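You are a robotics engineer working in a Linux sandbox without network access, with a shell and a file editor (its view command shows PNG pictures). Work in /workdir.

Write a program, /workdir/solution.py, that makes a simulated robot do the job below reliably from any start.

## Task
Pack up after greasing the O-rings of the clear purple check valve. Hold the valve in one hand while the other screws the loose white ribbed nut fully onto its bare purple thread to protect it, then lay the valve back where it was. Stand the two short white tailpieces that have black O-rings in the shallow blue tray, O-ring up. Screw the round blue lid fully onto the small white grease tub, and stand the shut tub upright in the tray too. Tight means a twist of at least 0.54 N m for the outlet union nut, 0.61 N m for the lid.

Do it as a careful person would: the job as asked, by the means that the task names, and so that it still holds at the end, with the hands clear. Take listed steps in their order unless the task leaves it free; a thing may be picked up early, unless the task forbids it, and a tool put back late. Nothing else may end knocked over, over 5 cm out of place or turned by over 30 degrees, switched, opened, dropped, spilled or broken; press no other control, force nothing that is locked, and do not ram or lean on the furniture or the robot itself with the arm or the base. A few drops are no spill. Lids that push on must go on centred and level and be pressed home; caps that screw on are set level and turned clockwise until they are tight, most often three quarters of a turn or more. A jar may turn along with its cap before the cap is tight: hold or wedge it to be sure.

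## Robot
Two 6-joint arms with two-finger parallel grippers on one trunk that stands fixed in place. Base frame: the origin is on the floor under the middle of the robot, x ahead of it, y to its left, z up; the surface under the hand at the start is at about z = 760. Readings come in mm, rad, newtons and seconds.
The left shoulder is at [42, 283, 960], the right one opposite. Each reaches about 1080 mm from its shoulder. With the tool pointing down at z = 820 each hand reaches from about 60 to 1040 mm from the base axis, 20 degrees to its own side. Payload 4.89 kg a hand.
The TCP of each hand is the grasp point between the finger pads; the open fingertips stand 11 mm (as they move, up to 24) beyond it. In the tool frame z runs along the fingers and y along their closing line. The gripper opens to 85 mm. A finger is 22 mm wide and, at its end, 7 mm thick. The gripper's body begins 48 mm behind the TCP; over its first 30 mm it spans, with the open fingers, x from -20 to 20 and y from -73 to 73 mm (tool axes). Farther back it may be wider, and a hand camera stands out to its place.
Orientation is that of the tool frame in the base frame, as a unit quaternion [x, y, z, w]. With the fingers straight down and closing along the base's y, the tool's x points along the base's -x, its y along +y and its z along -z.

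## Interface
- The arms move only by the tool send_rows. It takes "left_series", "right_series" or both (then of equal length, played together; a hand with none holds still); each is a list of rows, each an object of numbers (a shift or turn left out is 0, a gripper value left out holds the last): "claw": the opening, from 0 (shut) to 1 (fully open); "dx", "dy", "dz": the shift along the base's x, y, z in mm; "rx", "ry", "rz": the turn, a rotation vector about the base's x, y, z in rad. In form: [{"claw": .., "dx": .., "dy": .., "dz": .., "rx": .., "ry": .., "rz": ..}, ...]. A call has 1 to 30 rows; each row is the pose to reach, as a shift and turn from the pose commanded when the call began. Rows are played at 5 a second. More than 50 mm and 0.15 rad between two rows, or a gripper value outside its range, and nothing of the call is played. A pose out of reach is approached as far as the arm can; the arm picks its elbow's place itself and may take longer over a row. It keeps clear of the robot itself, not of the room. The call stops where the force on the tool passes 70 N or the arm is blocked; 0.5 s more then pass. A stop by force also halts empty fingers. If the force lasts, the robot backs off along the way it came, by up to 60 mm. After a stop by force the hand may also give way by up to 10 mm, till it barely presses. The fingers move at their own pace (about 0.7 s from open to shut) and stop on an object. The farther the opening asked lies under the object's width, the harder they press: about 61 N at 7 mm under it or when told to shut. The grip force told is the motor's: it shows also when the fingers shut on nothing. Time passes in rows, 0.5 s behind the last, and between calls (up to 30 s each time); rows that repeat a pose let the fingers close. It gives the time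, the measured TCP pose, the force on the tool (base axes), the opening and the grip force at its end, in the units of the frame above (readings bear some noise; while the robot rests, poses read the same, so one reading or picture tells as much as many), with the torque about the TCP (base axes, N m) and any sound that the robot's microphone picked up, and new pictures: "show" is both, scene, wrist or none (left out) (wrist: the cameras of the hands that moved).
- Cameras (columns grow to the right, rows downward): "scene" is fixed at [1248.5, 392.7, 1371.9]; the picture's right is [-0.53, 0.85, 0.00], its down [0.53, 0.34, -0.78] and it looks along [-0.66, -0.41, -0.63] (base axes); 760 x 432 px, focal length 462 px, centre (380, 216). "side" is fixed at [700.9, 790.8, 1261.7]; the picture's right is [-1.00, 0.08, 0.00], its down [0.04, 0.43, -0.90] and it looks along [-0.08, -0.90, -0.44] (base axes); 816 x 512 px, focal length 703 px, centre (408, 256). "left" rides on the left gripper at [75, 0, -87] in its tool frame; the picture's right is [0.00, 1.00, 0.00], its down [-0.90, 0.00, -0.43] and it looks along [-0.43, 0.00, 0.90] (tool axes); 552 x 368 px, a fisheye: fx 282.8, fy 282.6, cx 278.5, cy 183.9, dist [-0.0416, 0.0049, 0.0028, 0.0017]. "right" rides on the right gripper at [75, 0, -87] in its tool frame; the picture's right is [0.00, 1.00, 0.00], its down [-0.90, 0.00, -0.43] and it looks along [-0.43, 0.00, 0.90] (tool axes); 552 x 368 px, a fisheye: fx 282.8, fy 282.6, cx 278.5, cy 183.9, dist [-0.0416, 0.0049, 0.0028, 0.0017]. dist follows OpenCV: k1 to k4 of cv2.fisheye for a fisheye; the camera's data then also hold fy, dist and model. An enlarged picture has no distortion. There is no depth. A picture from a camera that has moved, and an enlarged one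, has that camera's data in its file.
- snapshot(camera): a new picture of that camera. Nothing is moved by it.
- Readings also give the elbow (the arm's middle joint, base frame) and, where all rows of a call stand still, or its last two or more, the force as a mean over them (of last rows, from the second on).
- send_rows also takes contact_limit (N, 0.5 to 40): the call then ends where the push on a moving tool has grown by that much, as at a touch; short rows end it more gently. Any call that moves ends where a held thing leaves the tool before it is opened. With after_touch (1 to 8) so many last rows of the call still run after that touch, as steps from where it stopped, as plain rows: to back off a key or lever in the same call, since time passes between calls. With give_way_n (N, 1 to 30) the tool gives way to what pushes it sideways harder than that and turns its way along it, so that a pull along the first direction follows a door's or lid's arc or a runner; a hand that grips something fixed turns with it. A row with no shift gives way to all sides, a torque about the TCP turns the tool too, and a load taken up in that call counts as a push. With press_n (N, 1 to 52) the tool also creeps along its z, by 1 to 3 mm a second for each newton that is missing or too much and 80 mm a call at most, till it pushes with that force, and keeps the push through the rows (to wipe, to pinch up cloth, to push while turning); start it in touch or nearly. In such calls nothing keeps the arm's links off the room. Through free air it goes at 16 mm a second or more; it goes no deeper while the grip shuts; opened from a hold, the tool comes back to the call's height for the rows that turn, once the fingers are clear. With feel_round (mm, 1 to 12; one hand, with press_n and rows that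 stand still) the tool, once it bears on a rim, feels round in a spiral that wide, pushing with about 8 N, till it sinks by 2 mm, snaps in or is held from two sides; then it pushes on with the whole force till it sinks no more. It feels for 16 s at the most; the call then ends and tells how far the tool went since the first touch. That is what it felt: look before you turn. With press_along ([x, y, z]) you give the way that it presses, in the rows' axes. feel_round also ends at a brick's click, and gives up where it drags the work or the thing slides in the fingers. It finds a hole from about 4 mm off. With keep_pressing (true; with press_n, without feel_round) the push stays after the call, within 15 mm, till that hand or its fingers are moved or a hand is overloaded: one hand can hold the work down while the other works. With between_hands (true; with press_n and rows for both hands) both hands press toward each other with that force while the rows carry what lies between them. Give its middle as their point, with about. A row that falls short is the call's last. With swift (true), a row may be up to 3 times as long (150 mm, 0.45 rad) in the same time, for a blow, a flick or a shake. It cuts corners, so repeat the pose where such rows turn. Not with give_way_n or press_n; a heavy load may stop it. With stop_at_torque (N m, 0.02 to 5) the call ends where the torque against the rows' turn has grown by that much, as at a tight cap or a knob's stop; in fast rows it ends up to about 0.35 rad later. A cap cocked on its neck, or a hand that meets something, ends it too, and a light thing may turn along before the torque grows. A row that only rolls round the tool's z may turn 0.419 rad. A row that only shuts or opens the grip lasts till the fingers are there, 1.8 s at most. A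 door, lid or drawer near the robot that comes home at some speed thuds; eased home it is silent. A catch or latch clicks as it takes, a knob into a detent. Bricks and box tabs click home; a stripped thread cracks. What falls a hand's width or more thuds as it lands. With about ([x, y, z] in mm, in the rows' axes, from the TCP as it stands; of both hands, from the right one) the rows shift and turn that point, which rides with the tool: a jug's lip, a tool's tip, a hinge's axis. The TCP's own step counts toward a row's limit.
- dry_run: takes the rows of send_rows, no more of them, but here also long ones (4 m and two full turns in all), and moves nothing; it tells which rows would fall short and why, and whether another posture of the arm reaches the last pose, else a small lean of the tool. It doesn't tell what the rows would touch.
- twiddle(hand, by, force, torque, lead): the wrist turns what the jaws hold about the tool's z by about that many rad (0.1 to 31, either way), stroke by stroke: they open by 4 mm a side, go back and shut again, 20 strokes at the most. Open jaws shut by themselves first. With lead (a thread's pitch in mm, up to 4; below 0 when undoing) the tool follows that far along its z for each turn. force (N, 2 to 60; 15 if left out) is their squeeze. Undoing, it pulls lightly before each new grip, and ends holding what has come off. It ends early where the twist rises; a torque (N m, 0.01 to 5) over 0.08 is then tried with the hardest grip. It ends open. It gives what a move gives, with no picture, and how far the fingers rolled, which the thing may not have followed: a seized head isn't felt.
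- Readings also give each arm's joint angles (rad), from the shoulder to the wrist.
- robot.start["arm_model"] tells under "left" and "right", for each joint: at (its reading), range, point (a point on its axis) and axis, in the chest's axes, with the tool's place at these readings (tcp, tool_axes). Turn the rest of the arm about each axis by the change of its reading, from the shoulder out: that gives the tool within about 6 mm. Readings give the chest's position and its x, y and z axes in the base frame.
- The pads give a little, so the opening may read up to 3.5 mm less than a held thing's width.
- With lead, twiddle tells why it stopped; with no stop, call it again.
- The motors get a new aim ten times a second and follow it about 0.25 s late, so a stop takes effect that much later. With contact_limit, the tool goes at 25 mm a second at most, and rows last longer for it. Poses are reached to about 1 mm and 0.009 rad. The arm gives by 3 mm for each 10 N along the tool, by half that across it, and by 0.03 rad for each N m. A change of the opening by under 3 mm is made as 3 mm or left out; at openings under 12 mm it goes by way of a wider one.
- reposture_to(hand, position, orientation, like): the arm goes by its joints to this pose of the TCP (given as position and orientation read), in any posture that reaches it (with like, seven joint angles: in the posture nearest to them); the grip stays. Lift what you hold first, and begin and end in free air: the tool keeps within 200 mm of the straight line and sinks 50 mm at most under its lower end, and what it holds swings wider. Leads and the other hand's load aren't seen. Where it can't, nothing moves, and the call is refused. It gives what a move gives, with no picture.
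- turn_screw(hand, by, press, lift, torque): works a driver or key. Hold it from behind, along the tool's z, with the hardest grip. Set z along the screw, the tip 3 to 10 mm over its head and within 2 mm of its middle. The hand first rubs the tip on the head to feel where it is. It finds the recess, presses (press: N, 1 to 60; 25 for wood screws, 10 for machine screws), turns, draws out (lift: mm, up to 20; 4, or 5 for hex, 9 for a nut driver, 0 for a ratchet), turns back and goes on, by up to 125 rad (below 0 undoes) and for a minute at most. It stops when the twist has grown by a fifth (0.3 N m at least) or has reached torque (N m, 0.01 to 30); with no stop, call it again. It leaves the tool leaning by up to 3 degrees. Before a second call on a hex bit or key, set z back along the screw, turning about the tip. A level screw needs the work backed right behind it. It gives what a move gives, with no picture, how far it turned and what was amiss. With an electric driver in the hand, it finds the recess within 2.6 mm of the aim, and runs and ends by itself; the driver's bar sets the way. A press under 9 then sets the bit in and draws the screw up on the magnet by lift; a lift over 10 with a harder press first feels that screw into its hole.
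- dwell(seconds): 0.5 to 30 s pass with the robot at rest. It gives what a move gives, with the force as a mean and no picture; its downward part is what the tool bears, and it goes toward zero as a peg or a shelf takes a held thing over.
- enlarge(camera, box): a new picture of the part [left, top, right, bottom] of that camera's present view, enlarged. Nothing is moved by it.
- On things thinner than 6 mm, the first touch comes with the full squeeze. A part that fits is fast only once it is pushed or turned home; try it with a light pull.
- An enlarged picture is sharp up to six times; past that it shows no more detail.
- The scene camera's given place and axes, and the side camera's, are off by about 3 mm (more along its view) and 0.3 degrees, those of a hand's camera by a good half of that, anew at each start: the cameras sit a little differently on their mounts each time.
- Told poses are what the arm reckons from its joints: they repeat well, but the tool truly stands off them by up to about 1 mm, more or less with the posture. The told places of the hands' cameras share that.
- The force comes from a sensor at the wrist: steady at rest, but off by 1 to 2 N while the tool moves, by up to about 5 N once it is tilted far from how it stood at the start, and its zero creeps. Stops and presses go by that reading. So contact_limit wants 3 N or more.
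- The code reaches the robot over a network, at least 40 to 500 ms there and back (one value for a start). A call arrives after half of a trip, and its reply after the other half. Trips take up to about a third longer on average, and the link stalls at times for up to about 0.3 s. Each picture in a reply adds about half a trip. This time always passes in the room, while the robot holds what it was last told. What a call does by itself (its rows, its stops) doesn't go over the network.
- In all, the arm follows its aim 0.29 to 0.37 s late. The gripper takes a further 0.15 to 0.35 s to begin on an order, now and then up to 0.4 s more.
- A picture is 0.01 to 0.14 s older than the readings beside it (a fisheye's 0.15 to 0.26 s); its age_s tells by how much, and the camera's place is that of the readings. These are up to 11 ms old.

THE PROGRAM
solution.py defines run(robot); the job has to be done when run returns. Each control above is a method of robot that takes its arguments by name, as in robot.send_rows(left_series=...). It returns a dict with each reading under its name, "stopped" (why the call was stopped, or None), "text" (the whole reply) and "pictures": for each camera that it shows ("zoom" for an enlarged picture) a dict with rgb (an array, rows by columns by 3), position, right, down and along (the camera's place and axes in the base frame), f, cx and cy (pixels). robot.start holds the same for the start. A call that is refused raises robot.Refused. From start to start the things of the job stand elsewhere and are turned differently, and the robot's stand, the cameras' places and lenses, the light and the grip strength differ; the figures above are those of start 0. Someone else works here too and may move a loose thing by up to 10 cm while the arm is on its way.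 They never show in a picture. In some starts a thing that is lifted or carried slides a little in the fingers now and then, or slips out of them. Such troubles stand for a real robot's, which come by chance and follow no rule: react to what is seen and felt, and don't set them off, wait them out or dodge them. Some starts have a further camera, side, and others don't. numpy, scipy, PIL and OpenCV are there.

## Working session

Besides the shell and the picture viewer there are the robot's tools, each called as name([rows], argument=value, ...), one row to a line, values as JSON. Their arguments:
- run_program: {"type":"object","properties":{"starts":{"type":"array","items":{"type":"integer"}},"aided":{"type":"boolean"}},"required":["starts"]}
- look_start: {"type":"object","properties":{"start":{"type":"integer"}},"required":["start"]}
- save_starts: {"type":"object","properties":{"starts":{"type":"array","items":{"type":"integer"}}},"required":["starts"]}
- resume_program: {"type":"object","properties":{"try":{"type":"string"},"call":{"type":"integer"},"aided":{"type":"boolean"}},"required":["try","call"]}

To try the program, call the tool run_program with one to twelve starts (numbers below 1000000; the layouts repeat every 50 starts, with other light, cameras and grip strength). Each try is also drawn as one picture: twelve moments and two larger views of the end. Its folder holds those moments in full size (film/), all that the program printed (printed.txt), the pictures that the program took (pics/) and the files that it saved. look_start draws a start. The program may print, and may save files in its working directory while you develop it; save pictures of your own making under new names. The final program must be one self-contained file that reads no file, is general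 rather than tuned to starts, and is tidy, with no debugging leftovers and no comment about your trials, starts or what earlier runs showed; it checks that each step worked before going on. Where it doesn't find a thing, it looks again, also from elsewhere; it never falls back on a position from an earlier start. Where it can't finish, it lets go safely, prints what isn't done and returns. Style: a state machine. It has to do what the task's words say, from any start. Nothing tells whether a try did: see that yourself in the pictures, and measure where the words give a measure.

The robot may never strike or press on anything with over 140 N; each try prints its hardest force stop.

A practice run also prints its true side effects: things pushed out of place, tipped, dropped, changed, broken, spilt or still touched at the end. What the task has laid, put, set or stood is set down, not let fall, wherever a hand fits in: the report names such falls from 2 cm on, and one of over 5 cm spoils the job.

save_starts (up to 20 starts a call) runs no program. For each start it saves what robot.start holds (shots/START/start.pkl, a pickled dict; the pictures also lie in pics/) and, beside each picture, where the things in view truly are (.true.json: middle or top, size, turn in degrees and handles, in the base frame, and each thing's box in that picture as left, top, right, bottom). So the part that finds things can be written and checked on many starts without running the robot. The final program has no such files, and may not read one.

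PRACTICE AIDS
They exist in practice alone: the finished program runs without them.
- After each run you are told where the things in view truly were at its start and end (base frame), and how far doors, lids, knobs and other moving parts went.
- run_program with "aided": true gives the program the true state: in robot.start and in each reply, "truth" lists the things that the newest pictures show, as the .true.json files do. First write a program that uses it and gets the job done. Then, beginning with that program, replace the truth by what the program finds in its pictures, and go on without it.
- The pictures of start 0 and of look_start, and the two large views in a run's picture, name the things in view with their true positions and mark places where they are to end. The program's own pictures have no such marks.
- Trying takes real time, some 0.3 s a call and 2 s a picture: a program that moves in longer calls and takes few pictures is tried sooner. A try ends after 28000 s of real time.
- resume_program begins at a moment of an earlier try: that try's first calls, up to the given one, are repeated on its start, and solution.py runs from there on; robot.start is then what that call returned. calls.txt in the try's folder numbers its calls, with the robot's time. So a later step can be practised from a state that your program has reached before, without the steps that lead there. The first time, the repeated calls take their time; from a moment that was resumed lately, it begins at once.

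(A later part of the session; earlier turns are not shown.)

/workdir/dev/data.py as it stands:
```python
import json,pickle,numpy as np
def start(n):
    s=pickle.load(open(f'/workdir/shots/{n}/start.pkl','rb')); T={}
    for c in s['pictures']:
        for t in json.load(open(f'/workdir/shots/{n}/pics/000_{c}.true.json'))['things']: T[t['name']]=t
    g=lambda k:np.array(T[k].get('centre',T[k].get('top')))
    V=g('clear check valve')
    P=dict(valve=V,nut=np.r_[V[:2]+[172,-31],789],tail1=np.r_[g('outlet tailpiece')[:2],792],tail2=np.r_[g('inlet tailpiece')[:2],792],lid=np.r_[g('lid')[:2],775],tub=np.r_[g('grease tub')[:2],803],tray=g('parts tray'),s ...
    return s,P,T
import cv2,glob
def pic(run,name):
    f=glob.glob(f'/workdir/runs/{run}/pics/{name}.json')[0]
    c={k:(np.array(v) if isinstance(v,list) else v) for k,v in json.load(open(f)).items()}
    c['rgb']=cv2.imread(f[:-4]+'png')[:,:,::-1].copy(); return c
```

```bash
cd /workdir && cat src/d_arm.py src/e_room.py
```

```text
# ---------------------------------------------------------------- arms

FULL_OPENING = 85.0
ROLL_LIMIT = 2.85           # how far the last joint is used, either way


class Mishap(Exception):
    """A step did not work out; the job goes on from a new look at the bench."""


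def tip_length(opening):
    """How far the fingertips stand beyond the TCP."""
    return np.sqrt(57.8 ** 2 - (opening / 2 - 5.4) ** 2) - 33.4


class Kinematics:
    def __init__(self, model, chest):
        self.used = [i for i, axis in enumerate(model["axis"]) if np.any(axis)]
        self.rest = np.array(model["at"])[self.used]
        self.limits = np.array(model["range"])[self.used] + [0.1, -0.1]
        self.limits[2, 0] = 0.27            # keep the elbow a little bent
        self.points = chest.place(np.array(model["point"])[self.used])
        self.axes = unit(np.array(model["axis"])[self.used] @ chest.axes.T)
        self.tool = chest * Pose(np.array(model["tcp"]), rot(rotvec(np.array(model["tool_axes"]).T)))

    def forward(self, joints):
        """The tool's pose, and a point on and the direction of each joint's axis."""
        moved = Pose(np.zeros(3), np.eye(3))
        points, axes = [], []
        for turn, point, axis in zip(rot(self.axes * (joints - self.rest)[:, None]), self.points, self.axes):
            points.append(moved.place(point))
            axes.append(moved.axes @ axis)
            moved = moved * Pose(point - turn @ point, turn)
        return moved * self.tool, np.array(points), np.array(axes)

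    def solve(self, target):
        """Joint angles for the pose, with the elbow up and the wrist outward, or None."""
        joints = self.rest.copy()
        for _ in range(30):
            pose, points, axes = self.forward(joints)
            error = np.r_[(target.at - pose.at) / 300, np.cross(pose.z, target.z)]
            jacobian = np.vstack([np.cross(axes, pose.at - points).T / 300, axes.T - np.outer(pose.z, axes @ pose.z)])[:, :5]
            if np.abs(error).max() < 1e-3:
                roll = rotvec(target.axes @ pose.axes.T) @ axes[5]
                joints[5] = (joints[5] + roll + np.pi) % (2 * np.pi) - np.pi
                return joints if np.all((joints > self.limits[:, 0]) & (joints < self.limits[:, 1])) else None
            step = np.linalg.solve(jacobian.T @ jacobian + 1e-3 * np.eye(5), jacobian.T @ error)
            joints[:5] += step * min(1.0, 0.6 / np.abs(step).max())
            joints[2] = max(joints[2], 0.15)
        return None


class Link:
    """The robot, with its newest readings."""

    def __init__(self, robot):
        self.robot = robot
        self.readings = robot.start

    def call(self, control, **arguments):
        try:
            reply = getattr(self.robot, control)(**arguments)
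        except self.robot.Refused as refusal:
            raise Mishap(f"{control} was refused: {refusal}") from refusal
        if "left_position" in reply:
            self.readings = reply
        return reply

    def picture(self, camera, box=None):
        if box is None:
            return self.call("snapshot", camera=camera)["pictures"][camera]
        return self.call("enlarge", camera=camera, box=box)["pictures"]["zoom"]


class Hand:
    def __init__(self, link, name):
        start = link.robot.start
        self.link, self.name = link, name
        self.side = 1.0 if name == "left" else -1.0
        chest = Pose(np.array(start["chest position"]), np.array(start["chest axes"]).T)
        self.arm = Kinematics(start["arm_model"][name], chest)
        self.base = self.arm.points[0]
        self.roll_sense = np.sign(self.arm.axes[5] @ self.arm.tool.z)
        self.lens = start["pictures"][name]
        self.mount = self.pose.inverse() * Camera(self.lens).pose
        self.camera_error = np.zeros(3)     # told minus true place of the camera, in the tool's axes
        self.load = None                    # the thing in the fingers
        self.grip = None                    # its pose in the tool's axes

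    def reading(self, name):
        return np.array(self.link.readings[f"{self.name}_{name}"], float)

    @property
    def pose(self):
        return Pose(self.reading("position"), Rotation.from_quat(self.reading("orientation")).as_matrix())

    @property
    def held(self):
        return self.pose * self.grip

    @property
    def joints(self):
        return self.reading("joint angles")[self.arm.used]

    @property
    def opening(self):
        return float(self.reading("opening"))

    @property
    def roll(self):
        """The last joint's angle, growing as the tool turns a right-hand thread on."""
        return self.roll_sense * self.joints[5]

    @property
    def twist_felt(self):
        """The torque about the tool's z; positive where it resists screwing on."""
        return float(-self.reading("ft_torque") @ self.pose.z)

    def with_roll(self, pose, roll):
        """The pose turned about the tool's z so that the last joint stands at that roll."""
        for turn in (0.0, 1.0):
            turned = Pose(pose.at, pose.axes @ rot(Z * turn))
            joints = self.arm.solve(turned)
            if joints is not None:
                return Pose(pose.at, turned.axes @ rot(Z * (roll - self.roll_sense * joints[5])))
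        raise Mishap(f"the {self.name} hand cannot reach {pose.at.round()}")

    def look(self, point=None, radius=None):
        """The hand camera's view: whole, or enlarged round the point."""
        box = None if point is None else Camera(self.lens, self.pose * self.mount).box(point, radius)
        return View(self.link.picture(self.name, box), self.pose.axes @ self.camera_error)

    def send(self, rows, **options):
        """Play rows; returns why they were stopped, if they were."""
        stopped = self.link.call("send_rows", **{f"{self.name}_series": rows}, **options)["stopped"]
        if self.load and self.opening < self.load.part.width - 12:
            raise Mishap(f"the {self.load.name} slipped out of the {self.name} hand")
        return stopped

    def play(self, poses, opening=None, settle=1, **options):
        """Go through the poses, one a row, and rest at the last for some rows."""
        poses = list(poses) + [poses[-1]] * settle
        for first in range(0, len(poses), 30):
            origin, turn, rows = self.pose, np.zeros(3), []
            for pose in poses[first:first + 30]:
                turn, before = rotvec(pose.axes @ origin.axes.T), turn
                if np.linalg.norm(turn - before) > np.pi:
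                    turn = turn - 2 * np.pi * unit(turn)
                rows.append(dict(zip(("dx", "dy", "dz", "rx", "ry", "rz"), map(float, (*(pose.at - origin.at), *turn)))))
                if opening is not None:
                    rows[-1]["claw"] = float(np.clip(opening / FULL_OPENING, 0, 1))
            stopped = self.send(rows, **options)
            if stopped:
                return stopped
        return None

    def line(self, start, end, step):
        """Poses along a straight line; a large turn is made the way that the joints allow."""
        turn = rotvec(end.axes @ start.axes.T)
        shares = np.linspace(0, 1, 17)
        joints = [self.arm.solve(start), self.arm.solve(end)] if np.linalg.norm(turn) > 0.4 else None
        if joints is None:
            axes = [rot(u * turn) @ start.axes for u in shares]
        elif joints[1] is None:
            raise Mishap(f"the {self.name} hand cannot reach {end.at.round()}")
        else:
            first = self.joints if joints[0] is None else joints[0]
            axes = [self.arm.forward(first + u * (joints[1] - first))[0].axes for u in shares]
            axes[0], axes[-1] = start.axes, end.axes
        turns = [rotvec(b @ a.T) for a, b in zip(axes, axes[1:])]
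        count = int(max(1, np.ceil(np.linalg.norm(end.at - start.at) / step),
                        np.ceil(16 * np.linalg.norm(turns, axis=1).max() / 0.13)))
        poses = []
        for u in np.arange(1, count + 1) / count:
            k = min(int(16 * u), 15)
            poses.append(Pose(start.at + u * (end.at - start.at), rot((16 * u - k) * turns[k]) @ axes[k]))
        return poses

    def move(self, *targets, opening=None, settle=1):
        """Straight lines through free air."""
        poses, start = [], self.pose
        for target in targets:
            poses += self.line(start, target, 30.0 if self.load else 42.0)
            start = target
        stopped = self.play(poses, opening, settle)
        if not stopped and 3 < np.linalg.norm(self.pose.at - start.at) < 25:
            stopped = self.play([start])
        if stopped or np.linalg.norm(self.pose.at - start.at) > 8:
            raise Mishap(f"the {self.name} hand did not get to {start.at.round()}: {stopped}")

    def align(self, target, tolerance=0.3):
        """Go to a pose nearby and trim away what is left of the error."""
        for _ in range(3):
            self.move(target, settle=2)
            if np.linalg.norm(self.pose.at - target.at) < tolerance:
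                break

    def feel(self, target, step=4.0, limit=5.0):
        """Go slowly toward the target; tells whether something was touched on the way."""
        return bool(self.play(self.line(self.pose, target, step), contact_limit=limit))

    def fingers(self, opening):
        self.play([self.pose], opening)

    def twist(self, by, step, axis, **options):
        """Turn about the z of the pose `axis` as onto a right-hand thread; tells whether it was stopped."""
        count = int(np.ceil(abs(by) / step))
        rows = [dict(zip(("rx", "ry", "rz"), map(float, -axis.z * by * k / count))) for k in range(1, count + 1)]
        return bool(self.send(rows, about=(axis.at - self.pose.at).tolist(), **options))

    def roll_to(self, roll):
        by = roll - self.roll
        count = int(np.ceil(abs(by) / 0.4))
        self.send([dict(zip(("rx", "ry", "rz"), map(float, self.pose.z * by * k / count))) for k in range(1, count + 1)])

    def torque(self):
        """The twist felt after a rest."""
        self.link.call("dwell", seconds=0.5)
        return self.twist_felt

    def hold(self, thing, pose):
        """Note that the thing, at this pose, is in the fingers; these keep it in their middle."""
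        grip = self.pose.inverse() * pose
        self.load, self.grip = thing, grip.shifted(-Y * grip.place(thing.part.pinch * Z * (thing.kind != "valve"))[1])

    def grasp(self, thing, width):
        """Shut the fingers on the thing; tells whether something of that width is between them."""
        self.fingers(0.0)
        if abs(self.opening - width) < 4.5:
            self.hold(thing, thing.pose)
        return self.load is thing

    def let_go(self, margin=11.0):
        if self.load:
            self.load.pose = self.held
        self.load = self.grip = None
        self.fingers(self.opening + margin)

# ---------------------------------------------------------------- things and the room between them

# width: between the fingers. radius, height: the room it takes. pinch: where the pads take it,
# above its foot. tips: how far above its foot the fingertips stay. sight: the radius that a close
# look takes in. support: how much of its outline has to show.
Part = namedtuple("Part", "width radius height pinch tips sight support")

PARTS = {
    "valve": Part(60.5, 31.0, 61.0, 30.5, 12.0, 105.0, 0.4),
    "nut": Part(61.5, 31.5, 29.0, 14.5, 3.5, 55.0, 0.7),
    "tailpiece": Part(49.4, 25.0, 32.0, 29.0, 17.0, 55.0, 0.7),
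    "lid": Part(54.0, 27.0, 15.0, 8.0, 2.0, 55.0, 0.6),
    "open tub": Part(48.6, 32.0, 43.0, 37.0, 30.0, 55.0, 0.6),
    "tub": Part(54.0, 32.0, 46.5, 39.5, 31.5, 55.0, 0.45),
    "tray": Part(120.0, 0.0, 20.0, 0.0, 0.0, 130.0, 0.35),
}
TRAY_INSIDE = np.array([82.0, 57.0])    # half length and half width
TRAY_FLOOR = 4.0
VALVE_ENDS = (-76.0, 63.0)              # along its axis, from the middle of its body
VALVE_PINCH = 10.0
TILTS = np.radians([0, 6, 12, 18, 24, 29, 34, 39, 45])


class Thing:
    def __init__(self, name, kind):
        self.name, self.kind = name, kind
        self.pose = None        # unknown till it has been spotted

    @property
    def part(self):
        return PARTS[self.kind]

    @property
    def top(self):
        return self.pose.at if self.kind == "valve" else self.pose.place(self.part.height * Z)

    def posts(self):
        """Upright cylinders (x, y, radius, top) that cover the thing."""
        part, pose = self.part, self.pose
        if self.kind == "valve":
            return [(*pose.place(s * Z)[:2], part.radius + 2, pose.at[2] + part.radius) for s in np.linspace(-58, 52, 7)]
        if self.kind == "tray":
            u, v = TRAY_INSIDE + 1.5
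            rim = [(a, b, 0) for a in np.linspace(-u, u, 29) for b in (-v, v)]
            rim += [(a, b, 0) for a in (-u, u) for b in np.linspace(-v, v, 21)]
            return [(*point[:2], 2.0, TABLE + part.height) for point in pose.place(rim)]
        return [(*pose.at[:2], part.radius, pose.at[2] + part.height)]


def find_clutter(views):
    """Posts for whatever coloured or dark stands on the bench: the space that no view sees through."""
    plain = []
    for view in views:
        odd = ((view.layers["colour"] > 0.3) | (view.layers["light"] < -0.9)).astype(np.uint8)
        view.layers["odd"] = cv2.morphologyEx(odd, cv2.MORPH_CLOSE, np.ones((9, 9), np.uint8)).astype(np.float32)
    heights = np.arange(15.0, 170.0, 10.0)
    for height in heights:
        points = grid(BENCH, 6.0, height)
        odd = np.array([view.sample("odd", view.project(points)) for view in views])
        plain.append(np.any(odd < 0.3, axis=0) | (np.sum(odd >= 0.3, axis=0) < len(views) - 2))
    solid = ~np.array(plain)
    tops = np.max(solid * heights[:, None, None], axis=0)
    keep = solid[:7].any(axis=0) & (solid.sum(axis=0) > 1)
    return np.c_[points[keep][:, :2], np.full(keep.sum(), 6.0), TABLE + tops[keep] + 12.0]


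def clearance(balls, posts):
    """The smallest gap between balls (x, y, z, radius) that come down from above and the posts."""
    beside = np.linalg.norm(balls[:, None, :2] - posts[None, :, :2], axis=2) - posts[:, 2]
    above = balls[:, 2, None] - posts[:, 3]
    gaps = np.where(above > 0, np.hypot(np.maximum(beside, 0), above), beside) - balls[:, 3, None]
    return float(np.min(gaps, initial=100.0))


def hand_balls(hand, pose, joints, opening):
    """Balls that outline the fingers, the gripper with its camera, and the wrist."""
    tip, half = tip_length(opening), opening / 2
    quarter = [(11, half, tip_length(opening - 10), 0), (11, half + 7, tip, 0), (0, half + 7, tip, 0),
               (6, half + 10, tip - 22, 6), (6, half + 17, tip - 45, 9), (8, half + 19, -60, 12), (8, 22, -60, 12)]
    balls = [(i * x, j * y, z, r) for x, y, z, r in quarter for i in (-1, 1) for j in (-1, 1)]
    balls = np.array(balls + [(0, 0, -110, 42), (0, 0, -170, 42), (78, 0, -92, 24), (-48, 0, -105, 32)], float)
    balls[:, :3] = pose.place(balls[:, :3])
    _, points, axes = hand.arm.forward(joints)
    wrist = [points[5], points[4], points[3], (points[3] + points[4]) / 2, (2 * points[3] + points[2]) / 3]
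    return np.vstack([balls, np.c_[wrist, np.full(5, 58.0)]])


def pinch_pose(part, foot, axes):
    """The tool's pose with these axes on a part that stands at the pose foot."""
    tilt = angle(axes[:, 2], -foot.z)
    depth = max(4.5, (part.pinch - part.tips - 11.0 * np.sin(tilt)) / np.cos(tilt))
    return Pose(foot.place(part.pinch * Z) - (tip_length(part.width) - depth) * axes[:, 2], axes)


def raised(pose, height):
    """The tool's pose drawn back along its fingers, at a slope of 45 degrees or more, to that height."""
    back = -pose.z if pose.z[2] < -0.7 else Z
    return pose.shifted(back / back[2] * max(0.0, height - pose.at[2]))


def carried(pose, before, after):
    """The pose moved along with a thing that went from before to after."""
    return pose.turned(swing(before.z, after.z), before.at).shifted(after.at - before.at)


def best_pose(hand, poses, opening, posts):
    """Of the poses that the hand can come down to, the freest and handiest, as (cost, pose)."""
    best = np.inf, None
    for pose in poses:
        joints = hand.arm.solve(pose)
        if joints is None or hand.arm.solve(raised(pose.shifted(45.0 * Z), TABLE + 170)) is None:
            continue
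        near = posts[np.linalg.norm(posts[:, :2] - pose.at[:2], axis=1) < 420]
        gap = clearance(hand_balls(hand, pose, joints, opening), near)
        cost = (max(0.0, 16 - gap) + 5 * max(0.0, 2 - gap) + 12 * max(0.0, 0.55 - joints[2])
                + 0.5 * abs(joints[5] - hand.joints[5]))
        if cost < best[0]:
            best = cost, pose
    return best


def headings(hand, point, tilt):
    """Headings worth trying: any for an upright tool, outward ones for a leaning one."""
    outward = bearing(point - hand.base)
    return outward + np.radians(np.arange(-180, 180, 15) if tilt < 0.05 else np.arange(-75, 76, 12.5))


def tilt_needed(hand, points):
    """About how far the tool has to lean outward to reach down to the points."""
    reaches = np.hypot(800 + 100 * np.cos(TILTS) + 242 * np.sin(TILTS), 133)
    distance = np.linalg.norm(points[..., :2] - hand.base[:2], axis=-1)
    return np.interp(distance, np.r_[reaches, reaches[-1] + 100], np.r_[TILTS, 4.0])


def plan_slots(tray, jobs, posts):
    """Places in the tray for the jobs (part, hand, greatest tilt), in their order.

    They keep off the walls, off each other and off the posts, leave room for the fingers,
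    and need as little lean of the tool as may be.
    """
    random = np.random.default_rng(0)
    margins = np.array([[part.radius - (3.5 if part is PARTS["tailpiece"] else 0)] for part, _, _ in jobs])
    room = TRAY_INSIDE - margins
    places = random.uniform(-1, 1, (6000, len(jobs), 2)) * room
    for spread in (12.0, 6.0, 3.0, 1.5, 0.0):
        spots = tray.place(np.pad(places, ((0, 0), (0, 0), (0, 1))))[..., :2]
        gaps = list(np.min(room - np.abs(places), axis=2).T + 2.0)
        cost = np.zeros(len(places))
        others = [(post[:2], post[2]) for post in posts]
        for k, (part, hand, greatest) in enumerate(jobs):
            spot = spots[:, k]
            tilt = tilt_needed(hand, spot)
            cost += 9 * tilt + 80 * np.maximum(0, tilt - min(greatest, 0.62))
            gaps += [np.linalg.norm(spot - at, axis=1) - part.radius - radius for at, radius in others]
            if others:
                outward = bearing((tray.at - hand.base))
                sides = [(part.width / 2 + 7) * heading(outward + np.pi / 2 + a)[:2] for a in np.radians([-30, -15, 15, 30])]
                gaps.append(np.max([np.min([np.linalg.norm(spot + s * side - at, axis=1) - radius - 8
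                                            for at, radius in others for s in (-1, 1)], axis=0) for side in sides], axis=0))
            others.append((spot, part.radius))
        cost += np.sum(np.exp(np.minimum((9.0 - np.array(gaps)) / 2.5, 20)), axis=0)
        order = np.argsort(cost)
        places = np.repeat(places[order[:60]], 50, axis=0)
        places = np.clip(places + random.normal(0, 1, places.shape) * spread, -room, room)
    return [level(spot, TRAY_FLOOR) for spot in spots[order[0]]]


def free_spot(wish, posts, reach=90.0, enough=110.0):
    """A place on the table near the wish that is far from the posts."""
    points = grid(around(wish, reach), 10.0, 0.0).reshape(-1, 3)
    gaps = np.min(np.linalg.norm(points[:, None, :2] - posts[:, :2], axis=2) - posts[:, 2], axis=1, initial=enough)
    return points[np.argmax(gaps - 0.25 * np.linalg.norm(points[:, :2] - wish[:2], axis=1))]
```

```bash
cd /workdir && cat src/f_bench.py
```

```text
# ---------------------------------------------------------------- finding and moving things

def poll(views, kind):
    """Places on the bench where the views see this kind of thing, as (votes, pose)."""
    hits = [(score, view.pixels_per_mm(pose.at), pose) for view in views for score, pose in spot(view, kind, BENCH)]
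    places = []
    for _, _, pose in hits:
        near = [hit for hit in hits if apart(hit[2].at, pose.at) < 30]
        places.append((sum(hit[0] for hit in near), max(near, key=lambda hit: hit[0] * hit[1] ** 2)[2]))
    return places


class Bench:
    """What is known about the bench, and the ways to look at, take and put down its things."""

    def __init__(self, robot):
        self.link = Link(robot)
        self.hands = Hand(self.link, "left"), Hand(self.link, "right")
        self.cameras = [name for name in ("scene", "side") if name in robot.start["pictures"]]
        self.valve, self.nut, self.tray = Thing("valve", "valve"), Thing("nut", "nut"), Thing("tray", "tray")
        self.tailpieces = Thing("tailpiece", "tailpiece"), Thing("tailpiece", "tailpiece")
        self.lid, self.tub = Thing("lid", "lid"), Thing("tub", "open tub")
        self.things = [self.valve, self.nut, *self.tailpieces, self.lid, self.tub, self.tray]
        self.clutter = np.zeros((0, 4))

    def other(self, hand):
        return self.hands[hand is self.hands[0]]

    def posts(self, without=()):
        """All that stands on the bench."""
        skipped = [*without, *(hand.load for hand in self.hands)]
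        posts = [post for thing in self.things if thing.pose and thing not in skipped for post in thing.posts()]
        return np.vstack([self.clutter, *posts])

    def in_tray(self, point):
        return bool(self.tray.pose and np.all(np.abs(self.tray.pose.inverse().place(point)[:2]) < TRAY_INSIDE - 12))

    def floor(self, point):
        return level(point, TRAY_FLOOR if self.in_tray(point) else 0.0)

    # ---- looking

    def fixed_views(self):
        return [View(self.link.picture(name)) for name in self.cameras]

    def survey(self, attempt):
        """Look over the whole bench, from other places at each attempt; returns what wasn't found."""
        sway = 45.0 * min(attempt, 1) * heading(2.4 * attempt)
        for hand in self.hands:
            self.park(hand)
        views = self.fixed_views()
        for hand in self.hands:
            for x, y, yaw in ((420.0, 90.0, 0.0), (720.0, 170.0, -0.3)):
                self.travel(hand, Pose(level([x, hand.side * y], 270.0) + sway, aim(hand.side * yaw)))
                views.append(hand.look())
            self.park(hand)
        wanted = list(self.things)
        places = [(*place, kind) for kind in {thing.kind for thing in wanted} for place in poll(views, kind)]
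        for thing in wanted:
            thing.pose = None
        for votes, pose, kind in sorted(places, key=lambda place: -place[0]):
            thing = next((thing for thing in wanted if thing.kind == kind), None)
            if thing and votes > 0.9 and (thing is self.tray or not self.occupied(pose.at, thing)):
                thing.pose = pose
                wanted.remove(thing)
        clutter = find_clutter(views)
        known = np.vstack([post for thing in self.things if thing.pose for post in thing.posts()] + [np.zeros(4)])
        beside = np.min(np.linalg.norm(clutter[:, None, :2] - known[:, :2], axis=2) - known[:, 2], axis=1)
        self.clutter = clutter[(beside > 18) & ~np.array([self.in_tray(post[:3]) for post in clutter], bool)]
        return wanted

    def occupied(self, point, thing):
        """Whether another thing is known to be there."""
        return any(apart(point, post) < post[2] + 5 for other in self.things
                   if other.pose and other not in (thing, self.tray) for post in other.posts())

    def guesses(self, hand, thing):
        """Where the thing was last seen, and then where it may have been moved to."""
        last = thing.pose
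        yield last
        area = around(last.at, 130 + thing.part.sight)
        for name in (hand.name, *self.cameras):
            view = hand.look() if name == hand.name else View(self.link.picture(name))
            yield from (pose for _, pose in spot(view, thing.kind, area)[:3]
                        if thing is self.tray or not self.occupied(pose.at, thing))

    def locate(self, hand, thing):
        """Measure the thing with the hand's camera; returns how far it is from where it was thought to be."""
        last = thing.pose
        for guess in self.guesses(hand, thing):
            view = hand.look(guess.at + thing.part.pinch / 2 * Z, thing.part.sight)
            pose, support = measure(view, thing.kind, guess)
            if support > thing.part.support:
                too_high = (pose.at[2] - self.floor(pose.at)[2]) * Z
                if thing.kind in ("nut", "tailpiece", "lid", "open tub"):
                    hand.camera_error = hand.camera_error + 0.7 * too_high @ hand.pose.axes
                thing.pose = pose.shifted(Z * (guess.at[2] - pose.at[2]))
                return apart(last.at, pose.at) + 60 * angle(last.z, pose.z)
        raise Mishap(f"the {thing.name} is not where it was")

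    # ---- moving

    def safe_height(self, hand, target):
        """How high the TCP has to be on the way to the target."""
        start, posts = hand.pose.at, self.posts()
        way = (target.at - start)[:2]
        shares = np.clip((posts[:, :2] - start[:2]) @ way / (way @ way + 1e-9), 0, 1)
        near = np.linalg.norm(start[:2] + shares[:, None] * way - posts[:, :2], axis=1) < posts[:, 2] + 100
        hang = max(24.0, hand.load.part.pinch + 15 if hand.load else 0.0)
        return np.max(posts[near, 3], initial=TABLE + 20) + hang + 20

    def travel(self, hand, target, **options):
        """Draw back to a safe height if need be, cross over, and come down to the target."""
        height = self.safe_height(hand, target)
        ends = [raised(pose, height) for pose in (hand.pose, target) if pose.at[2] < height - 3]
        hand.move(*ends, target, **options)

    def park(self, hand):
        home = Pose(np.array([470.0, hand.side * 330.0, TABLE + 280.0]), aim(0.0))
        if np.linalg.norm(hand.pose.at - home.at) > 10:
            self.travel(hand, home, opening=FULL_OPENING, settle=0)

    def obstacles(self, hand, without=()):
        """The things on the bench, and the other arm with its load."""
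        other = self.other(hand)
        balls = hand_balls(other, other.pose, other.joints, other.opening)
        arm = np.c_[balls[:, :2], balls[:, 3] + 25, balls[:, 2] + balls[:, 3] + 60]
        return np.vstack([self.posts(without), arm])

    def grasps(self, hand, thing, tilt):
        """Tool poses that take the thing, leaning by the tilt."""
        if thing is not self.valve:
            return [pinch_pose(thing.part, thing.pose, aim(yaw, tilt, tilt > 0))
                    for yaw in headings(hand, thing.pose.at, tilt)]
        return [pinch_pose(thing.part, standing(level(thing.pose.place(VALVE_PINCH * Z))), aim(bearing(thing.pose.z)))]

    def plan_grasp(self, hand, thing, tilts):
        """The best pose to take the thing from, as (cost, pose)."""
        posts = self.obstacles(hand, [thing])
        return min((best_pose(hand, self.grasps(hand, thing, tilt), thing.part.width + 16, posts) for tilt in tilts),
                   key=lambda plan: plan[0])

    def take(self, hand, thing, tilt=0.0):
        """Look at the thing from above and again from close by, and pick it up."""
        part = thing.part
        rise = (part.height - part.tips + 14) * Z
        for _ in range(5):
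            target, planned_for = self.plan_grasp(hand, thing, [tilt])[1], thing.pose
            if target is None:
                raise Mishap(f"the {hand.name} hand cannot reach the {thing.name}")
            self.travel(hand, raised(target.shifted(rise), TABLE + 125), opening=part.width + 16, settle=2)
            if self.locate(hand, thing) > 8:
                continue
            hand.move(carried(target, planned_for, thing.pose).shifted(rise), settle=2)
            if self.locate(hand, thing) > 4:
                continue
            target = carried(target, planned_for, thing.pose)
            if not hand.feel(target) and hand.grasp(thing, part.width):
                hand.move(hand.pose.shifted(rise), settle=0)
                return
            hand.fingers(part.width + 16)
            hand.move(hand.pose.shifted(rise), settle=0)
        raise Mishap(f"the {thing.name} could not be picked up")

    def plan_put(self, hand, foot):
        """The best tool pose that stands the load on that spot."""
        upright = Pose(foot, swing(hand.held.z, Z) @ hand.held.axes) * hand.grip.inverse()
        poses = [upright.turned(rot(Z * yaw), foot) for yaw in np.radians(np.arange(0, 360, 10))]
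        target = best_pose(hand, poses, hand.load.part.width + 11, self.obstacles(hand))[1]
        if target is None:
            raise Mishap(f"the {hand.name} hand cannot reach the place for the {hand.load.name}")
        return target

    def set_down(self, hand, target):
        """Lower the load till it rests, let go of it and draw back."""
        thing = hand.load
        self.travel(hand, target.shifted(45 * Z), settle=0)
        touched = hand.feel(target.shifted(5 * Z), limit=4.0) or hand.feel(target.shifted(-8 * Z), 1.5, limit=4.0)
        if not touched or hand.pose.at[2] > target.at[2] + 12:
            hand.move(target.shifted(45 * Z))
            raise Mishap(f"the {thing.name} did not come to rest where it should")
        hand.let_go()
        if thing is not self.valve:
            thing.pose = standing(self.floor(thing.pose.at))
        hand.move(hand.pose.shifted((thing.part.height - thing.part.tips + 14) * Z), settle=0)

    def bring_near(self, hand, thing):
        """Move a thing that only a leaning hand reaches to where an upright one does."""
        tilt = min(TILTS, key=lambda t: self.plan_grasp(hand, thing, [t])[0] + 5 * t)
        self.take(hand, thing, tilt)
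        wish = hand.base + 740 * heading(bearing(thing.pose.at - hand.base))
        self.set_down(hand, self.plan_put(hand, free_spot(wish, self.obstacles(hand))))
```

```bash
cd /workdir && cat src/g_job.py
```

```text
# ---------------------------------------------------------------- screwing

# neck, cap: the outlines of the two parts. end: how far the neck's end is from its part's origin.
# start: how far the cap drops over the neck before the thread takes. run: how far it then turns, at least.
Thread = namedtuple("Thread", "neck cap end start run tight")

NUT_THREAD = Thread("valve end", "held nut", 63.0, 5.5, 19.0, 0.54)
LID_THREAD = Thread("open tub", "lid", 43.0, 8.5, 3.5, 0.61)
TORQUE_MARGIN = 0.28
LID_SEAT = 31.5             # heights above the tub's foot: of the shut lid's edge, and of its widest part
TUB_WAIST = 12.0
HOLD_HEIGHT = 230.0         # a level hand's wrist hangs clear of the bench at this height


class Joint:
    """A cap in one hand, and the neck that it goes on."""

    def __init__(self, bench, hand, cap, body, thread):
        self.bench, self.hand, self.cap, self.body, self.thread = bench, hand, cap, body, thread
        self.holder = bench.other(hand)
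        self.idle_torque = 0.0
        self.turned = 0.0

    @property
    def neck(self):
        pose = self.holder.held if self.holder.load is self.body else self.body.pose
        return pose.shifted(self.thread.end * pose.z)

    @property
    def depth(self):
        return float((self.neck.at - self.hand.held.at) @ self.neck.z)

    def sight(self, roll):
        """Measure the neck with the camera straight above it."""
        hand, holder = self.hand, self.holder
        for _ in range(3):
            neck = self.neck
            pose = hand.with_roll(Pose(neck.at + 70 * Z, aim(0.0)), roll)
            pose = pose.shifted(-pose.axes[:, 0] * hand.mount.at[0])
            self.bench.travel(hand, raised(pose, self.bench.safe_height(hand, pose)), settle=3)
            if holder.load is self.body:
                found = measure_held(hand.look(neck.at, 55), self.thread.neck, holder.held, holder.pose.axes)
                if found.support < 0.45:
                    raise Mishap(f"the {self.body.name} sits badly in the {holder.name} hand")
                holder.grip = holder.pose.inverse() * found.pose
            else:
                self.bench.locate(hand, self.body)
            if apart(neck.at, self.neck.at) < 9:
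                return self.neck.at
        raise Mishap(f"the {self.body.name} does not stay put")

    def find_neck(self):
        """Two looks from opposite sides cancel the camera's error, and tell it."""
        first, second = self.sight(np.pi - ROLL_LIMIT), self.sight(-ROLL_LIMIT)
        error = (second - first) / 2 * [1, 1, 0]
        if np.linalg.norm(error) < 4:
            self.hand.camera_error = self.hand.camera_error + error @ self.hand.pose.axes
            if self.holder.load is self.body:
                self.holder.grip = self.holder.grip.shifted(-error @ self.holder.pose.axes)
            else:
                self.body.pose = self.body.pose.shifted(-error)

    def find_cap(self, guess):
        """Measure the cap between the fingers."""
        hand = self.hand
        view = hand.look(guess.place(self.cap.part.height / 2 * Z), 55)
        pose, support = measure_held(view, self.thread.cap, guess, hand.pose.axes)
        if support < 0.5:
            raise Mishap(f"the {self.cap.name} is not between the fingers as it should be")
        return pose

    def check_grip(self):
        self.hand.hold(self.cap, self.find_cap(self.hand.held))

    def coaxial(self, depth):
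        """The tool's pose that has the cap level on the neck's axis, that far down it."""
        neck, held = self.neck, self.hand.held
        return Pose(neck.at - depth * neck.z, swing(held.z, neck.z) @ held.axes) * self.hand.grip.inverse()

    def set_cap(self):
        """Lower the cap over the neck till it rests on the thread."""
        hand, thread = self.hand, self.thread
        for _ in range(4):
            self.find_neck()
            self.check_grip()
            hand.move(self.coaxial(-30.0), settle=0)
            hand.align(self.coaxial(-8.0), 0.4)
            self.idle_torque = hand.torque()
            touched = hand.feel(self.coaxial(thread.start + 9), 1.5, limit=4.0)
            if touched and -2 < self.depth < thread.start / 2:
                hand.send([{}] * 3, press_n=10.0, feel_round=4.0)
            if touched and self.depth > thread.start / 2:
                return
            hand.move(hand.pose.shifted(35 * Z))
        raise Mishap(f"the {self.cap.name} does not go onto the {self.body.name}")

    def regrip(self):
        """Open, turn back, and take the cap again in its middle."""
        hand, cap = self.hand, self.cap
        hand.let_go(16.0)
        hand.roll_to(-ROLL_LIMIT)
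        for _ in range(2):
            cap.pose = self.find_cap(cap.pose)
            if angle(cap.pose.z, self.neck.z) < 0.05:
                cap.pose = standing(cap.pose.at, self.neck.z)
            target = pinch_pose(cap.part, cap.pose, swing(hand.pose.z, -cap.pose.z) @ hand.pose.axes)
            hand.align(target, 0.7)
            if hand.grasp(cap, cap.part.width):
                return
            hand.fingers(cap.part.width + 16)
        raise Mishap(f"the {cap.name} was lost while turning it")

    def turn(self, by, step, **options):
        """Turn the cap on, as far as one call and the wrist allow; tells whether it was stopped."""
        hand = self.hand
        if hand.roll > ROLL_LIMIT - 0.1 or np.hypot(*hand.reading("ft_force")[:2]) > 14:
            self.regrip()
        begun = hand.roll
        stopped = hand.twist(min(by, ROLL_LIMIT - begun, 30 * step - 1e-3), step, hand.held, **options)
        self.turned += hand.roll - begun
        return stopped

    def run_down(self):
        """Turn the cap down till it meets something, slowly as it nears its seat."""
        for _ in range(40):
            left = self.thread.run - self.turned
            if left < -14:
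                break
            by, step = (left, 0.14) if left > 0.5 else (1.0, 0.033)
            if self.turn(by, step, press_n=6.0, stop_at_torque=0.25):
                return
        raise Mishap(f"the {self.cap.name} turns without getting tight")

    def tighten(self):
        """Add twist in small steps till it is well over what is asked; tells whether it got there."""
        torques = [0.0]
        while len(torques) < 30 and (len(torques) < 7 or max(torques) > 0.2):
            missing = self.thread.tight + TORQUE_MARGIN - torques[-1]
            if missing < 0:
                return True
            self.turn(np.clip(0.07 * missing, 0.025, 0.05), 0.03)
            torques.append((self.hand.twist_felt + self.hand.torque()) / 2 - self.idle_torque)
        return np.mean(torques[-5:]) > self.thread.tight + 0.05

    def screw_home(self):
        for _ in range(6):
            self.run_down()
            if self.tighten():
                return
        raise Mishap(f"the {self.cap.name} does not get tight")


# ---------------------------------------------------------------- the job

class Job:
    """The state machine: each state is a method that returns the next state."""

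    def __init__(self, robot):
        self.bench = Bench(robot)
        self.joint = None
        self.valve_home = None
        self.nut_tight = self.lid_tight = self.valve_back = False
        self.surveys = 0
        self.slots = {}

    def run(self):
        state, mishaps = self.survey, 0
        while state:
            try:
                state = state()
            except Mishap as mishap:
                print(f"{state.__name__}: {mishap}")
                return

    def survey(self):
        missing = self.bench.survey(self.surveys)
        self.surveys += 1
        if missing:
            raise Mishap("not found: " + ", ".join(thing.name for thing in missing))
        return self.choose

    def stowed(self, thing):
        return self.bench.in_tray(thing.pose.at)

    def choose(self):
        bench = self.bench
        if not self.valve_back:
            return self.take_valve
        if not all(self.stowed(tailpiece) for tailpiece in bench.tailpieces):
            return self.stow
        if bench.lid in bench.things:
            return self.take_lid
        if not self.lid_tight:
            return self.hold_tub
        return self.inspect if self.stowed(bench.tub) else self.stow

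    # ---- the valve and its nut

    def take_valve(self):
        bench, (left, right) = self.bench, self.bench.hands
        if bench.plan_grasp(right, bench.nut, [0.0])[0] > 25:
            bench.bring_near(right, bench.nut)
            bench.park(right)
        bench.take(left, bench.valve)
        self.valve_home = bench.valve.pose
        hold = level(free_spot(np.array([590.0, -10.0, TABLE]), bench.posts(), 45.0), HOLD_HEIGHT)
        left.move(raised(left.pose, TABLE + 170), Pose(hold, aim(-0.6, np.pi / 2)))
        return self.take_nut

    def take_nut(self):
        bench, right = self.bench, self.bench.hands[1]
        bench.take(right, bench.nut)
        self.joint = Joint(bench, right, bench.nut, bench.valve, NUT_THREAD)
        neck = self.joint.neck.at
        beside = neck + 70 * Z + min(190.0, apart(neck, right.pose.at)) * heading(bearing(right.pose.at - neck))
        right.move(raised(right.pose, TABLE + 125), Pose(beside, right.pose.axes), settle=0)
        return self.set_nut

    def set_nut(self):
        self.joint.set_cap()
        self.bench.things.remove(self.bench.nut)
        return self.screw_nut

    def screw_nut(self):
        joint, right = self.joint, self.joint.hand
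        joint.screw_home()
        if joint.turned < NUT_THREAD.run - 4:
            raise Mishap("the nut jammed before it was home")
        self.nut_tight = True
        right.let_go()
        right.move(right.pose.shifted(60 * Z), settle=0)
        self.bench.park(right)
        return self.lay_valve

    def lay_valve(self):
        bench, left = self.bench, self.bench.hands[0]
        home = self.valve_home
        target = Pose(home.at, aim(bearing(home.z)))
        target = target.shifted(-target.axes @ left.grip.at)
        left.move(raised(target, TABLE + 170))
        bench.set_down(left, target)
        bench.park(left)
        self.valve_back = True
        return self.choose

    # ---- the tray

    def carrier(self, thing):
        """The hand that reaches both the thing and the tray best."""
        points = np.array([thing.pose.at, self.bench.tray.pose.at])
        return min(self.bench.hands, key=lambda hand: max(np.linalg.norm(points[:, :2] - hand.base[:2], axis=1)))

    def slot(self, hand, thing, greatest_tilt):
        """The thing's place in the tray, chosen so that what follows has room too."""
        bench = self.bench
        goods = [*bench.tailpieces, bench.tub]
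        later = [other for other in goods if other is not thing and not self.stowed(other)]
        jobs = [(thing.part, hand, greatest_tilt)] + [(other.part, self.carrier(other), 9.0) for other in later]
        posts = [post for other in goods if other is not thing and other not in later for post in other.posts()]
        return plan_slots(bench.tray.pose, jobs, np.array(posts))[0]

    def stow(self):
        bench = self.bench
        thing = next(thing for thing in (*bench.tailpieces, bench.tub) if not self.stowed(thing))
        hand = self.carrier(thing)
        bench.park(bench.other(hand))
        foot, posts = self.slot(hand, thing, 9.0), bench.obstacles(hand, [thing])

        def cost(tilt):
            poses = [pinch_pose(thing.part, standing(foot), aim(yaw, tilt, tilt > 0)) for yaw in headings(hand, foot, tilt)]
            return best_pose(hand, poses, thing.part.width + 11, posts)[0] + bench.plan_grasp(hand, thing, [tilt])[0] + 4 * tilt

        bench.take(hand, thing, min(TILTS, key=cost))
        for _ in range(3):
            tray = bench.tray.pose
            bench.travel(hand, raised(bench.plan_put(hand, foot).shifted(45 * Z), TABLE + 150), settle=2)
            moved = bench.locate(hand, bench.tray)
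            foot = bench.tray.pose.place(tray.inverse().place(foot))
            if moved < 15:
                bench.set_down(hand, bench.plan_put(hand, foot))
                return self.choose
        raise Mishap("the tray does not stay put")

    # ---- the tub and its lid

    def take_lid(self):
        bench = self.bench
        hand = min(bench.hands, key=lambda h: max(apart(h.base, bench.tub.pose.at) + 75, apart(h.base, bench.lid.pose.at)))
        bench.park(bench.other(hand))
        bench.take(hand, bench.lid)
        self.joint = Joint(bench, hand, bench.lid, bench.tub, LID_THREAD)
        return self.set_lid

    def set_lid(self):
        bench, joint = self.bench, self.joint
        joint.set_cap()
        if np.linalg.norm(joint.hand.held.at - joint.hand.pose.place(22.5 * Z)) > 3.5:
            joint.regrip()
        for _ in range(2):
            joint.turn(2.8, 0.14, press_n=20.0, stop_at_torque=0.4)
        bench.things.remove(bench.lid)
        bench.tub.kind = "tub"
        return self.hold_tub

    def hold_tub(self):
        bench, joint = self.bench, self.joint
        hand, holder, tub = joint.hand, joint.holder, bench.tub
        spot = level(free_spot(np.array([650.0, 0.0, TABLE]), bench.posts([tub])), HOLD_HEIGHT - TUB_WAIST)
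        self.bench.travel(hand, hand.with_roll(Pose(spot + 54 * Z, aim(0.0)), -2.0))
        waist = Pose(spot + TUB_WAIST * Z, aim(-0.6 * holder.side, np.pi / 2))
        holder.move(waist.shifted(-150 * waist.z), waist.shifted(-65 * waist.z), opening=FULL_OPENING)
        joint.check_grip()
        tub.pose = standing(spot)
        hand.align(joint.coaxial(LID_THREAD.end - LID_SEAT), 1.0)
        if holder.feel(waist) or not holder.grasp(tub, 2 * tub.part.radius):
            raise Mishap("the tub could not be held")
        return self.screw_lid

    def screw_lid(self):
        bench, joint = self.bench, self.joint
        hand, holder, tub = joint.hand, joint.holder, bench.tub
        joint.screw_home()
        self.lid_tight = True
        joint.check_grip()
        holder.let_go(20.0)
        hand.hold(tub, hand.held.shifted(-LID_SEAT * hand.held.z))
        holder.move(holder.pose.shifted(-150 * holder.pose.z), settle=0)
        bench.park(holder)
        bench.set_down(hand, bench.plan_put(hand, level(tub.pose.at)))
        return self.choose

    def inspect(self):
        for hand in self.bench.hands:
            self.bench.park(hand)
        self.bench.survey(0)
        return None


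def run(robot):
    Job(robot).run()
```

```bash
cd /workdir && cat dev/hook.py dev/lg.py dev/build.py dev/lib.py dev/t_show.py; ls runs/009_start3 runs/009_start3/pics | head -40; wc -l runs/009_start*/log.txt
```

```text
# ======== dev logging
import functools, traceback, time as _time, pickle as _pickle
_LOG = open('log.txt', 'w'); _S = dict(n=0, truth={}, r=None, job=None)
def log(*a):
    print(*a, file=_LOG, flush=True)
def _r(v, d=1):
    return np.round(np.asarray(v, float), d).tolist()
_NAMES = {'valve': ['clear check valve'], 'valve end': ['clear check valve'], 'nut': ['outlet union nut'], 'held nut': ['outlet union nut'],
          'tailpiece': ['outlet tailpiece', 'inlet tailpiece'], 'lid': ['lid'], 'open tub': ['grease tub'], 'tub': ['grease tub'], 'tray': ['parts tray']}
def _c(t):
    return np.array(t.get('centre', t.get('top')), float)
def _tr(kind, near):
    ts = [_S['truth'][n] for n in _NAMES.get(kind, []) if n in _S['truth']]
    if not ts: return ''
    t = min(ts, key=lambda t: np.linalg.norm(_c(t)[:2]-near[:2]))
    return f"TRUE {_c(t).tolist()} yaw {t.get('yaw')} tilt {t.get('tilt')}"
class _Proxy:
    def __init__(s, robot):
        s._robot = robot; s.start = robot.start; s.Refused = robot.Refused; s._note(robot.start)
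    def _note(s, r):
        t = r.get('truth'); out = []
        for x in ((t['things'] if isinstance(t, dict) else t) if t else []):
            old = _S['truth'].get(x['name']); _S['truth'][x['name']] = x
            if x['name'] in sum(_NAMES.values(), ['red desk sign']) and (old is None or np.abs(_c(old)-_c(x)).max() > 1.5 or abs(old.get('tilt', 0)-x.get('tilt', 0)) > 1):
                rel = ''
                R_ = _S['r']
                if R_:
                    for h in ('left', 'right'):
                        P = Pose(np.array(R_[h+'_position']), Rotation.from_quat(R_[h+'_orientation']).as_matrix())
                        if np.linalg.norm(P.at-_c(x)) < 70: rel += f" in {h} {_r(P.inverse().place(_c(x)))}"
                out.append(f"      ~ {x['name']} {_c(x).tolist()} yaw {x.get('yaw')} tilt {x.get('tilt')}{rel}")
        return out
    def __getattr__(s, name):
        f = getattr(s._robot, name)
        def call(**kw):
            try:
                r = f(**kw)
            except s.Refused as e:
                log('   REFUSED', name, e); raise
            _S['n'] += 1
            if 'left_position' in r: _S['r'] = r
            if name == 'send_rows' or name == 'dwell':
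                hs = [h for h in ('left', 'right') if h+'_series' in kw] or ['left', 'right']
                o = {k: (_r(v) if k == 'about' else v) for k, v in kw.items() if not k.endswith('_series')}
                extra = [l for l in r['text'].split('\n') if not l.startswith(('left', 'right', 'chest', 'time_s')) and l.strip()]
                for h in hs:
                    log(f"   #{_S['n']} t={r['time_s']} {h[0].upper()} n={len(kw.get(h+'_series', []))} {o or ''} p={r[h+'_position']} F={r[h+'_ft_force']} T={r[h+'_ft_torque']} o={r[h+'_opening']} g={r[h+'_grip_force']} j6={r[h+'_joint angles'][6]} {extra or ''}")
            else:
                log(f"   #{_S['n']} {name} {kw}")
            for l in s._note(r): log(l)
            return r
        return call
_FITS = []
_fit0 = fit
def fit(view, kind, guess, *a, **k):
    f = _fit0(view, kind, guess, *a, **k)
    if not _S.get('quiet'):
        log(f"   FIT {kind} guess {_r(guess.at)} -> {_r(f.pose.at, 2)} z {_r(f.pose.z, 3)} support {f.support:.2f} {_tr(kind, f.pose.at)}")
        _FITS.append(dict(n=_S['n'], kind=kind, guess=tuple(guess), pose=tuple(f.pose), eye=view.eye, support=f.support, truth=dict(_S['truth']), r={k: v for k, v in (_S['r'] or {}).items() if k.startswith(('left', 'right'))}))
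    return f
_measure0 = measure
def measure(view, kind, guess, *a, **k):
    _S['quiet'] = True
    try: f = _measure0(view, kind, guess, *a, **k)
    finally: _S['quiet'] = False
    log(f"   MEASURE {kind} guess {_r(guess.at)} -> {_r(f.pose.at, 2)} z {_r(f.pose.z, 3)} yaw {np.degrees(bearing(f.pose.axes[:, 0])):.1f} support {f.support:.2f} {_tr(kind, f.pose.at)}")
    _FITS.append(dict(n=_S['n'], kind=kind, guess=tuple(guess), pose=tuple(f.pose), eye=view.eye, support=f.support, truth=dict(_S['truth']), r={k: v for k, v in (_S['r'] or {}).items() if k.startswith(('left', 'right'))}))
    return f
_held0 = measure_held
def measure_held(view, kind, guess, *a, **k):
    _S['quiet'] = True
    try: f = _held0(view, kind, guess, *a, **k)
    finally: _S['quiet'] = False
    log(f"   HELD {kind} guess {_r(guess.at)} -> {_r(f.pose.at, 2)} z {_r(f.pose.z, 3)} support {f.support:.2f} {_tr(kind, f.pose.at)}")
    _FITS.append(dict(n=_S['n'], kind=kind, held=True, guess=tuple(guess), pose=tuple(f.pose), eye=view.eye, support=f.support, truth=dict(_S['truth']), r={k: v for k, v in (_S['r'] or {}).items() if k.startswith(('left', 'right'))}))
    return f
def _wrap(cls, name, after=None):
    f = getattr(cls, name)
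    @functools.wraps(f)
    def g(self, *a, **k):
        args = [getattr(x, 'name', None) or (round(float(x), 2) if isinstance(x, (float, np.floating)) else '') for x in a]
        log(f"{'== ' if cls is Job else ' - '}{name} {args or ''} #{_S['n']}")
        try:
            r = f(self, *a, **k)
        except Mishap as e:
            log(f" ! {name}: {e}"); raise
        if after: after(self, r)
        return r
    setattr(cls, name, g)
for _n, _f in list(vars(Job).items()):
    if callable(_f) and _f.__code__.co_argcount == 1 and _n not in ('run', '__init__', 'choose'): _wrap(Job, _n)
def _after_survey(b, r):
    for t in b.things: log('     SURVEY', t.name, t.kind, t.pose and _r(t.pose.at), t.pose and _r(t.pose.z, 2), t.pose and _tr(t.kind, t.pose.at))
    log('     clutter', len(b.clutter))
_wrap(Bench, 'survey', _after_survey)
for _n in ('take', 'set_down', 'bring_near', 'park'):
    if hasattr(Bench, _n): _wrap(Bench, _n)
def _after_joint(j, r):
    if j.hand.load: log(f"     depth {j.depth:.2f} roll {j.hand.roll:.2f} turned {j.turned:.2f} grip {_r(j.hand.grip.at, 2)} z {_r(j.hand.grip.z, 3)} camerr {_r(j.hand.camera_error, 2)} -> {r}")
for _n in ('find_neck', 'check_grip', 'set_cap', 'regrip', 'turn', 'run_down', 'tighten'):
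    if hasattr(Joint, _n): _wrap(Joint, _n, _after_joint)
_run0 = run
def run(robot):
    t0 = _time.process_time()
    try:
        _run0(_Proxy(robot))
    except Exception:
        log(traceback.format_exc()); print(traceback.format_exc()[-900:])
    _pickle.dump(_FITS, open('fits.pkl', 'wb'))
    print('END t', _S['r'] and _S['r']['time_s'], 'calls', _S['n'], 'cpu', round(_time.process_time()-t0, 1))
# lg.py RUN from to [grep] : compact log
import sys,re,glob
run=glob.glob(f'/workdir/runs/{sys.argv[1]}')[0]; a=int(sys.argv[2]); b=int(sys.argv[3]); pat=sys.argv[4] if len(sys.argv)>4 else None; n=0
for l in open(run+'/log.txt'):
    m=re.match(r'\s+#(\d+)',l)
    if m: n=int(m[1])
    if not a<=n<=b: continue
    if re.match(r' - (turn|park|find_|regrip)',l) or ' enlarge ' in l or ' snapshot ' in l: continue
    if pat and not re.search(pat,l): continue
    l=re.sub(r"'about': \[.*?\],? ?",'',l); l=l.replace("'contact_limit'",'cl').replace("'press_n'",'pr').replace("'stop_at_torque'",'st').replace("{'seconds': 0.5}",'dw')
    l=re.sub(r"; the commanded pose is now the measured one",'',l); l=l.replace('stopped in row','STOP').replace(' hand): the',')')
    l=re.sub(r' grip \[.*?camerr \[.*?\]','',l) if '-> None' not in l else l
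    l=re.sub(r'(\d)\.0\b',r'\1',l).replace(', ',',').strip()
    print(l[:int(sys.argv[5]) if len(sys.argv)>5 else 170])
import sys,glob
src=''.join(open(f).read() for f in sorted(glob.glob('/workdir/src/[a-z]_*.py')))
for extra in sys.argv[1:]:
    src+='\n\n'+open(f'/workdir/dev/{extra}.py').read()
open('/workdir/solution.py','w').write(src)
compile(src,'solution.py','exec'); print(len(src.split('\n')),'lines')
import sys,glob,pickle,json,time; sys.path.insert(0,'/workdir/dev')
from data import *
from sheet import sheet
exec(''.join(open(f).read() for f in sorted(glob.glob('/workdir/src/[a-z]_*.py'))))
def pics(run):
    return sorted(f.split('/')[-1][:-5] for f in glob.glob(f'/workdir/runs/{run}/pics/*.json') if 'true' not in f)
def draw(view,kind,pose,col=(255,0,0),im=None):
    im=view.picture['rgb'].copy() if im is None else im
    eye=pose.inverse().place(view.eye)
    for e in OUTLINES[kind]:
        P=edge_points(e,eye)[0]
        if len(P):
            for u in view.project(pose.place(P)): cv2.circle(im,(int(round(u[0]*16)),int(round(u[1]*16))),20,col,-1,cv2.LINE_AA,4)
    return im
# t_show.py RUN kinds... : draws the logged fits
from lib import *
def fits(run):
    F=pickle.load(open(f'/workdir/runs/{run}/fits.pkl','rb')); Z_=[n for n in pics(run) if not n.startswith('000')]
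    calls=[l.split()[0][1:] for l in open(f'/workdir/runs/{run}/log.txt') if l.startswith('   #') and (' enlarge ' in l or ' snapshot ' in l)]
    m=dict(zip(map(int,calls),Z_))
    for f in F:
        if f['n'] in m:
            p=pic(run,m[f['n']]); f['view']=View(p,np.array(p['position'])-f['eye']); f['pose']=Pose(*f['pose']); f['guess']=Pose(*f['guess']); f['name']=m[f['n']]; f['run']=run
            yield f
if __name__=='__main__':
    ims=[]; H=int(sys.argv[3]) if len(sys.argv)>3 else 480
    for run in sys.argv[1].split(','):
      for run in sorted(r.split('/')[-1] for r in glob.glob(f'/workdir/runs/{run}')):
        for f in fits(run):
            if f['kind'] in sys.argv[2].split(',') or str(f['n']) in sys.argv[2].split(','):
                im=draw(f['view'],f['kind'],f['pose']); im=cv2.resize(im,None,fx=H/max(im.shape),fy=H/max(im.shape),interpolation=cv2.INTER_AREA)
                cv2.putText(im,f"{run[4:]} #{f['n']} {f['support']:.2f}",(4,16),0,0.55,(255,255,0),2); ims.append(im)
    sheet(ims,max(1,1600//H),'/workdir/view/a.png'); print(len(ims))
runs/009_start3:
calls.txt
film
film.png
fits.pkl
log.txt
pics
printed.txt
solution.py

runs/009_start3/pics:
000_left.json
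000_left.png
000_right.json
000_right.png
000_scene.json
000_scene.png
000_side.json
000_side.png
003_scene.json
003_scene.png
004_side.json
004_side.png
006_left.json
006_left.png
008_left.json
008_left.png
012_right.json
012_right.png
014_right.json
014_right.png
019_zoom.json
019_zoom.png
022_zoom.json
022_zoom.png
024_zoom.json
024_zoom.png
032_zoom.json
032_zoom.png
035_zoom.json
   264 runs/009_start1/log.txt
   260 runs/009_start2/log.txt
   506 runs/009_start3/log.txt
   519 runs/009_start4/log.txt
   504 runs/009_start5/log.txt
   412 runs/009_start6/log.txt
   559 runs/009_start7/log.txt
   489 runs/009_start8/log.txt
  3513 total
```

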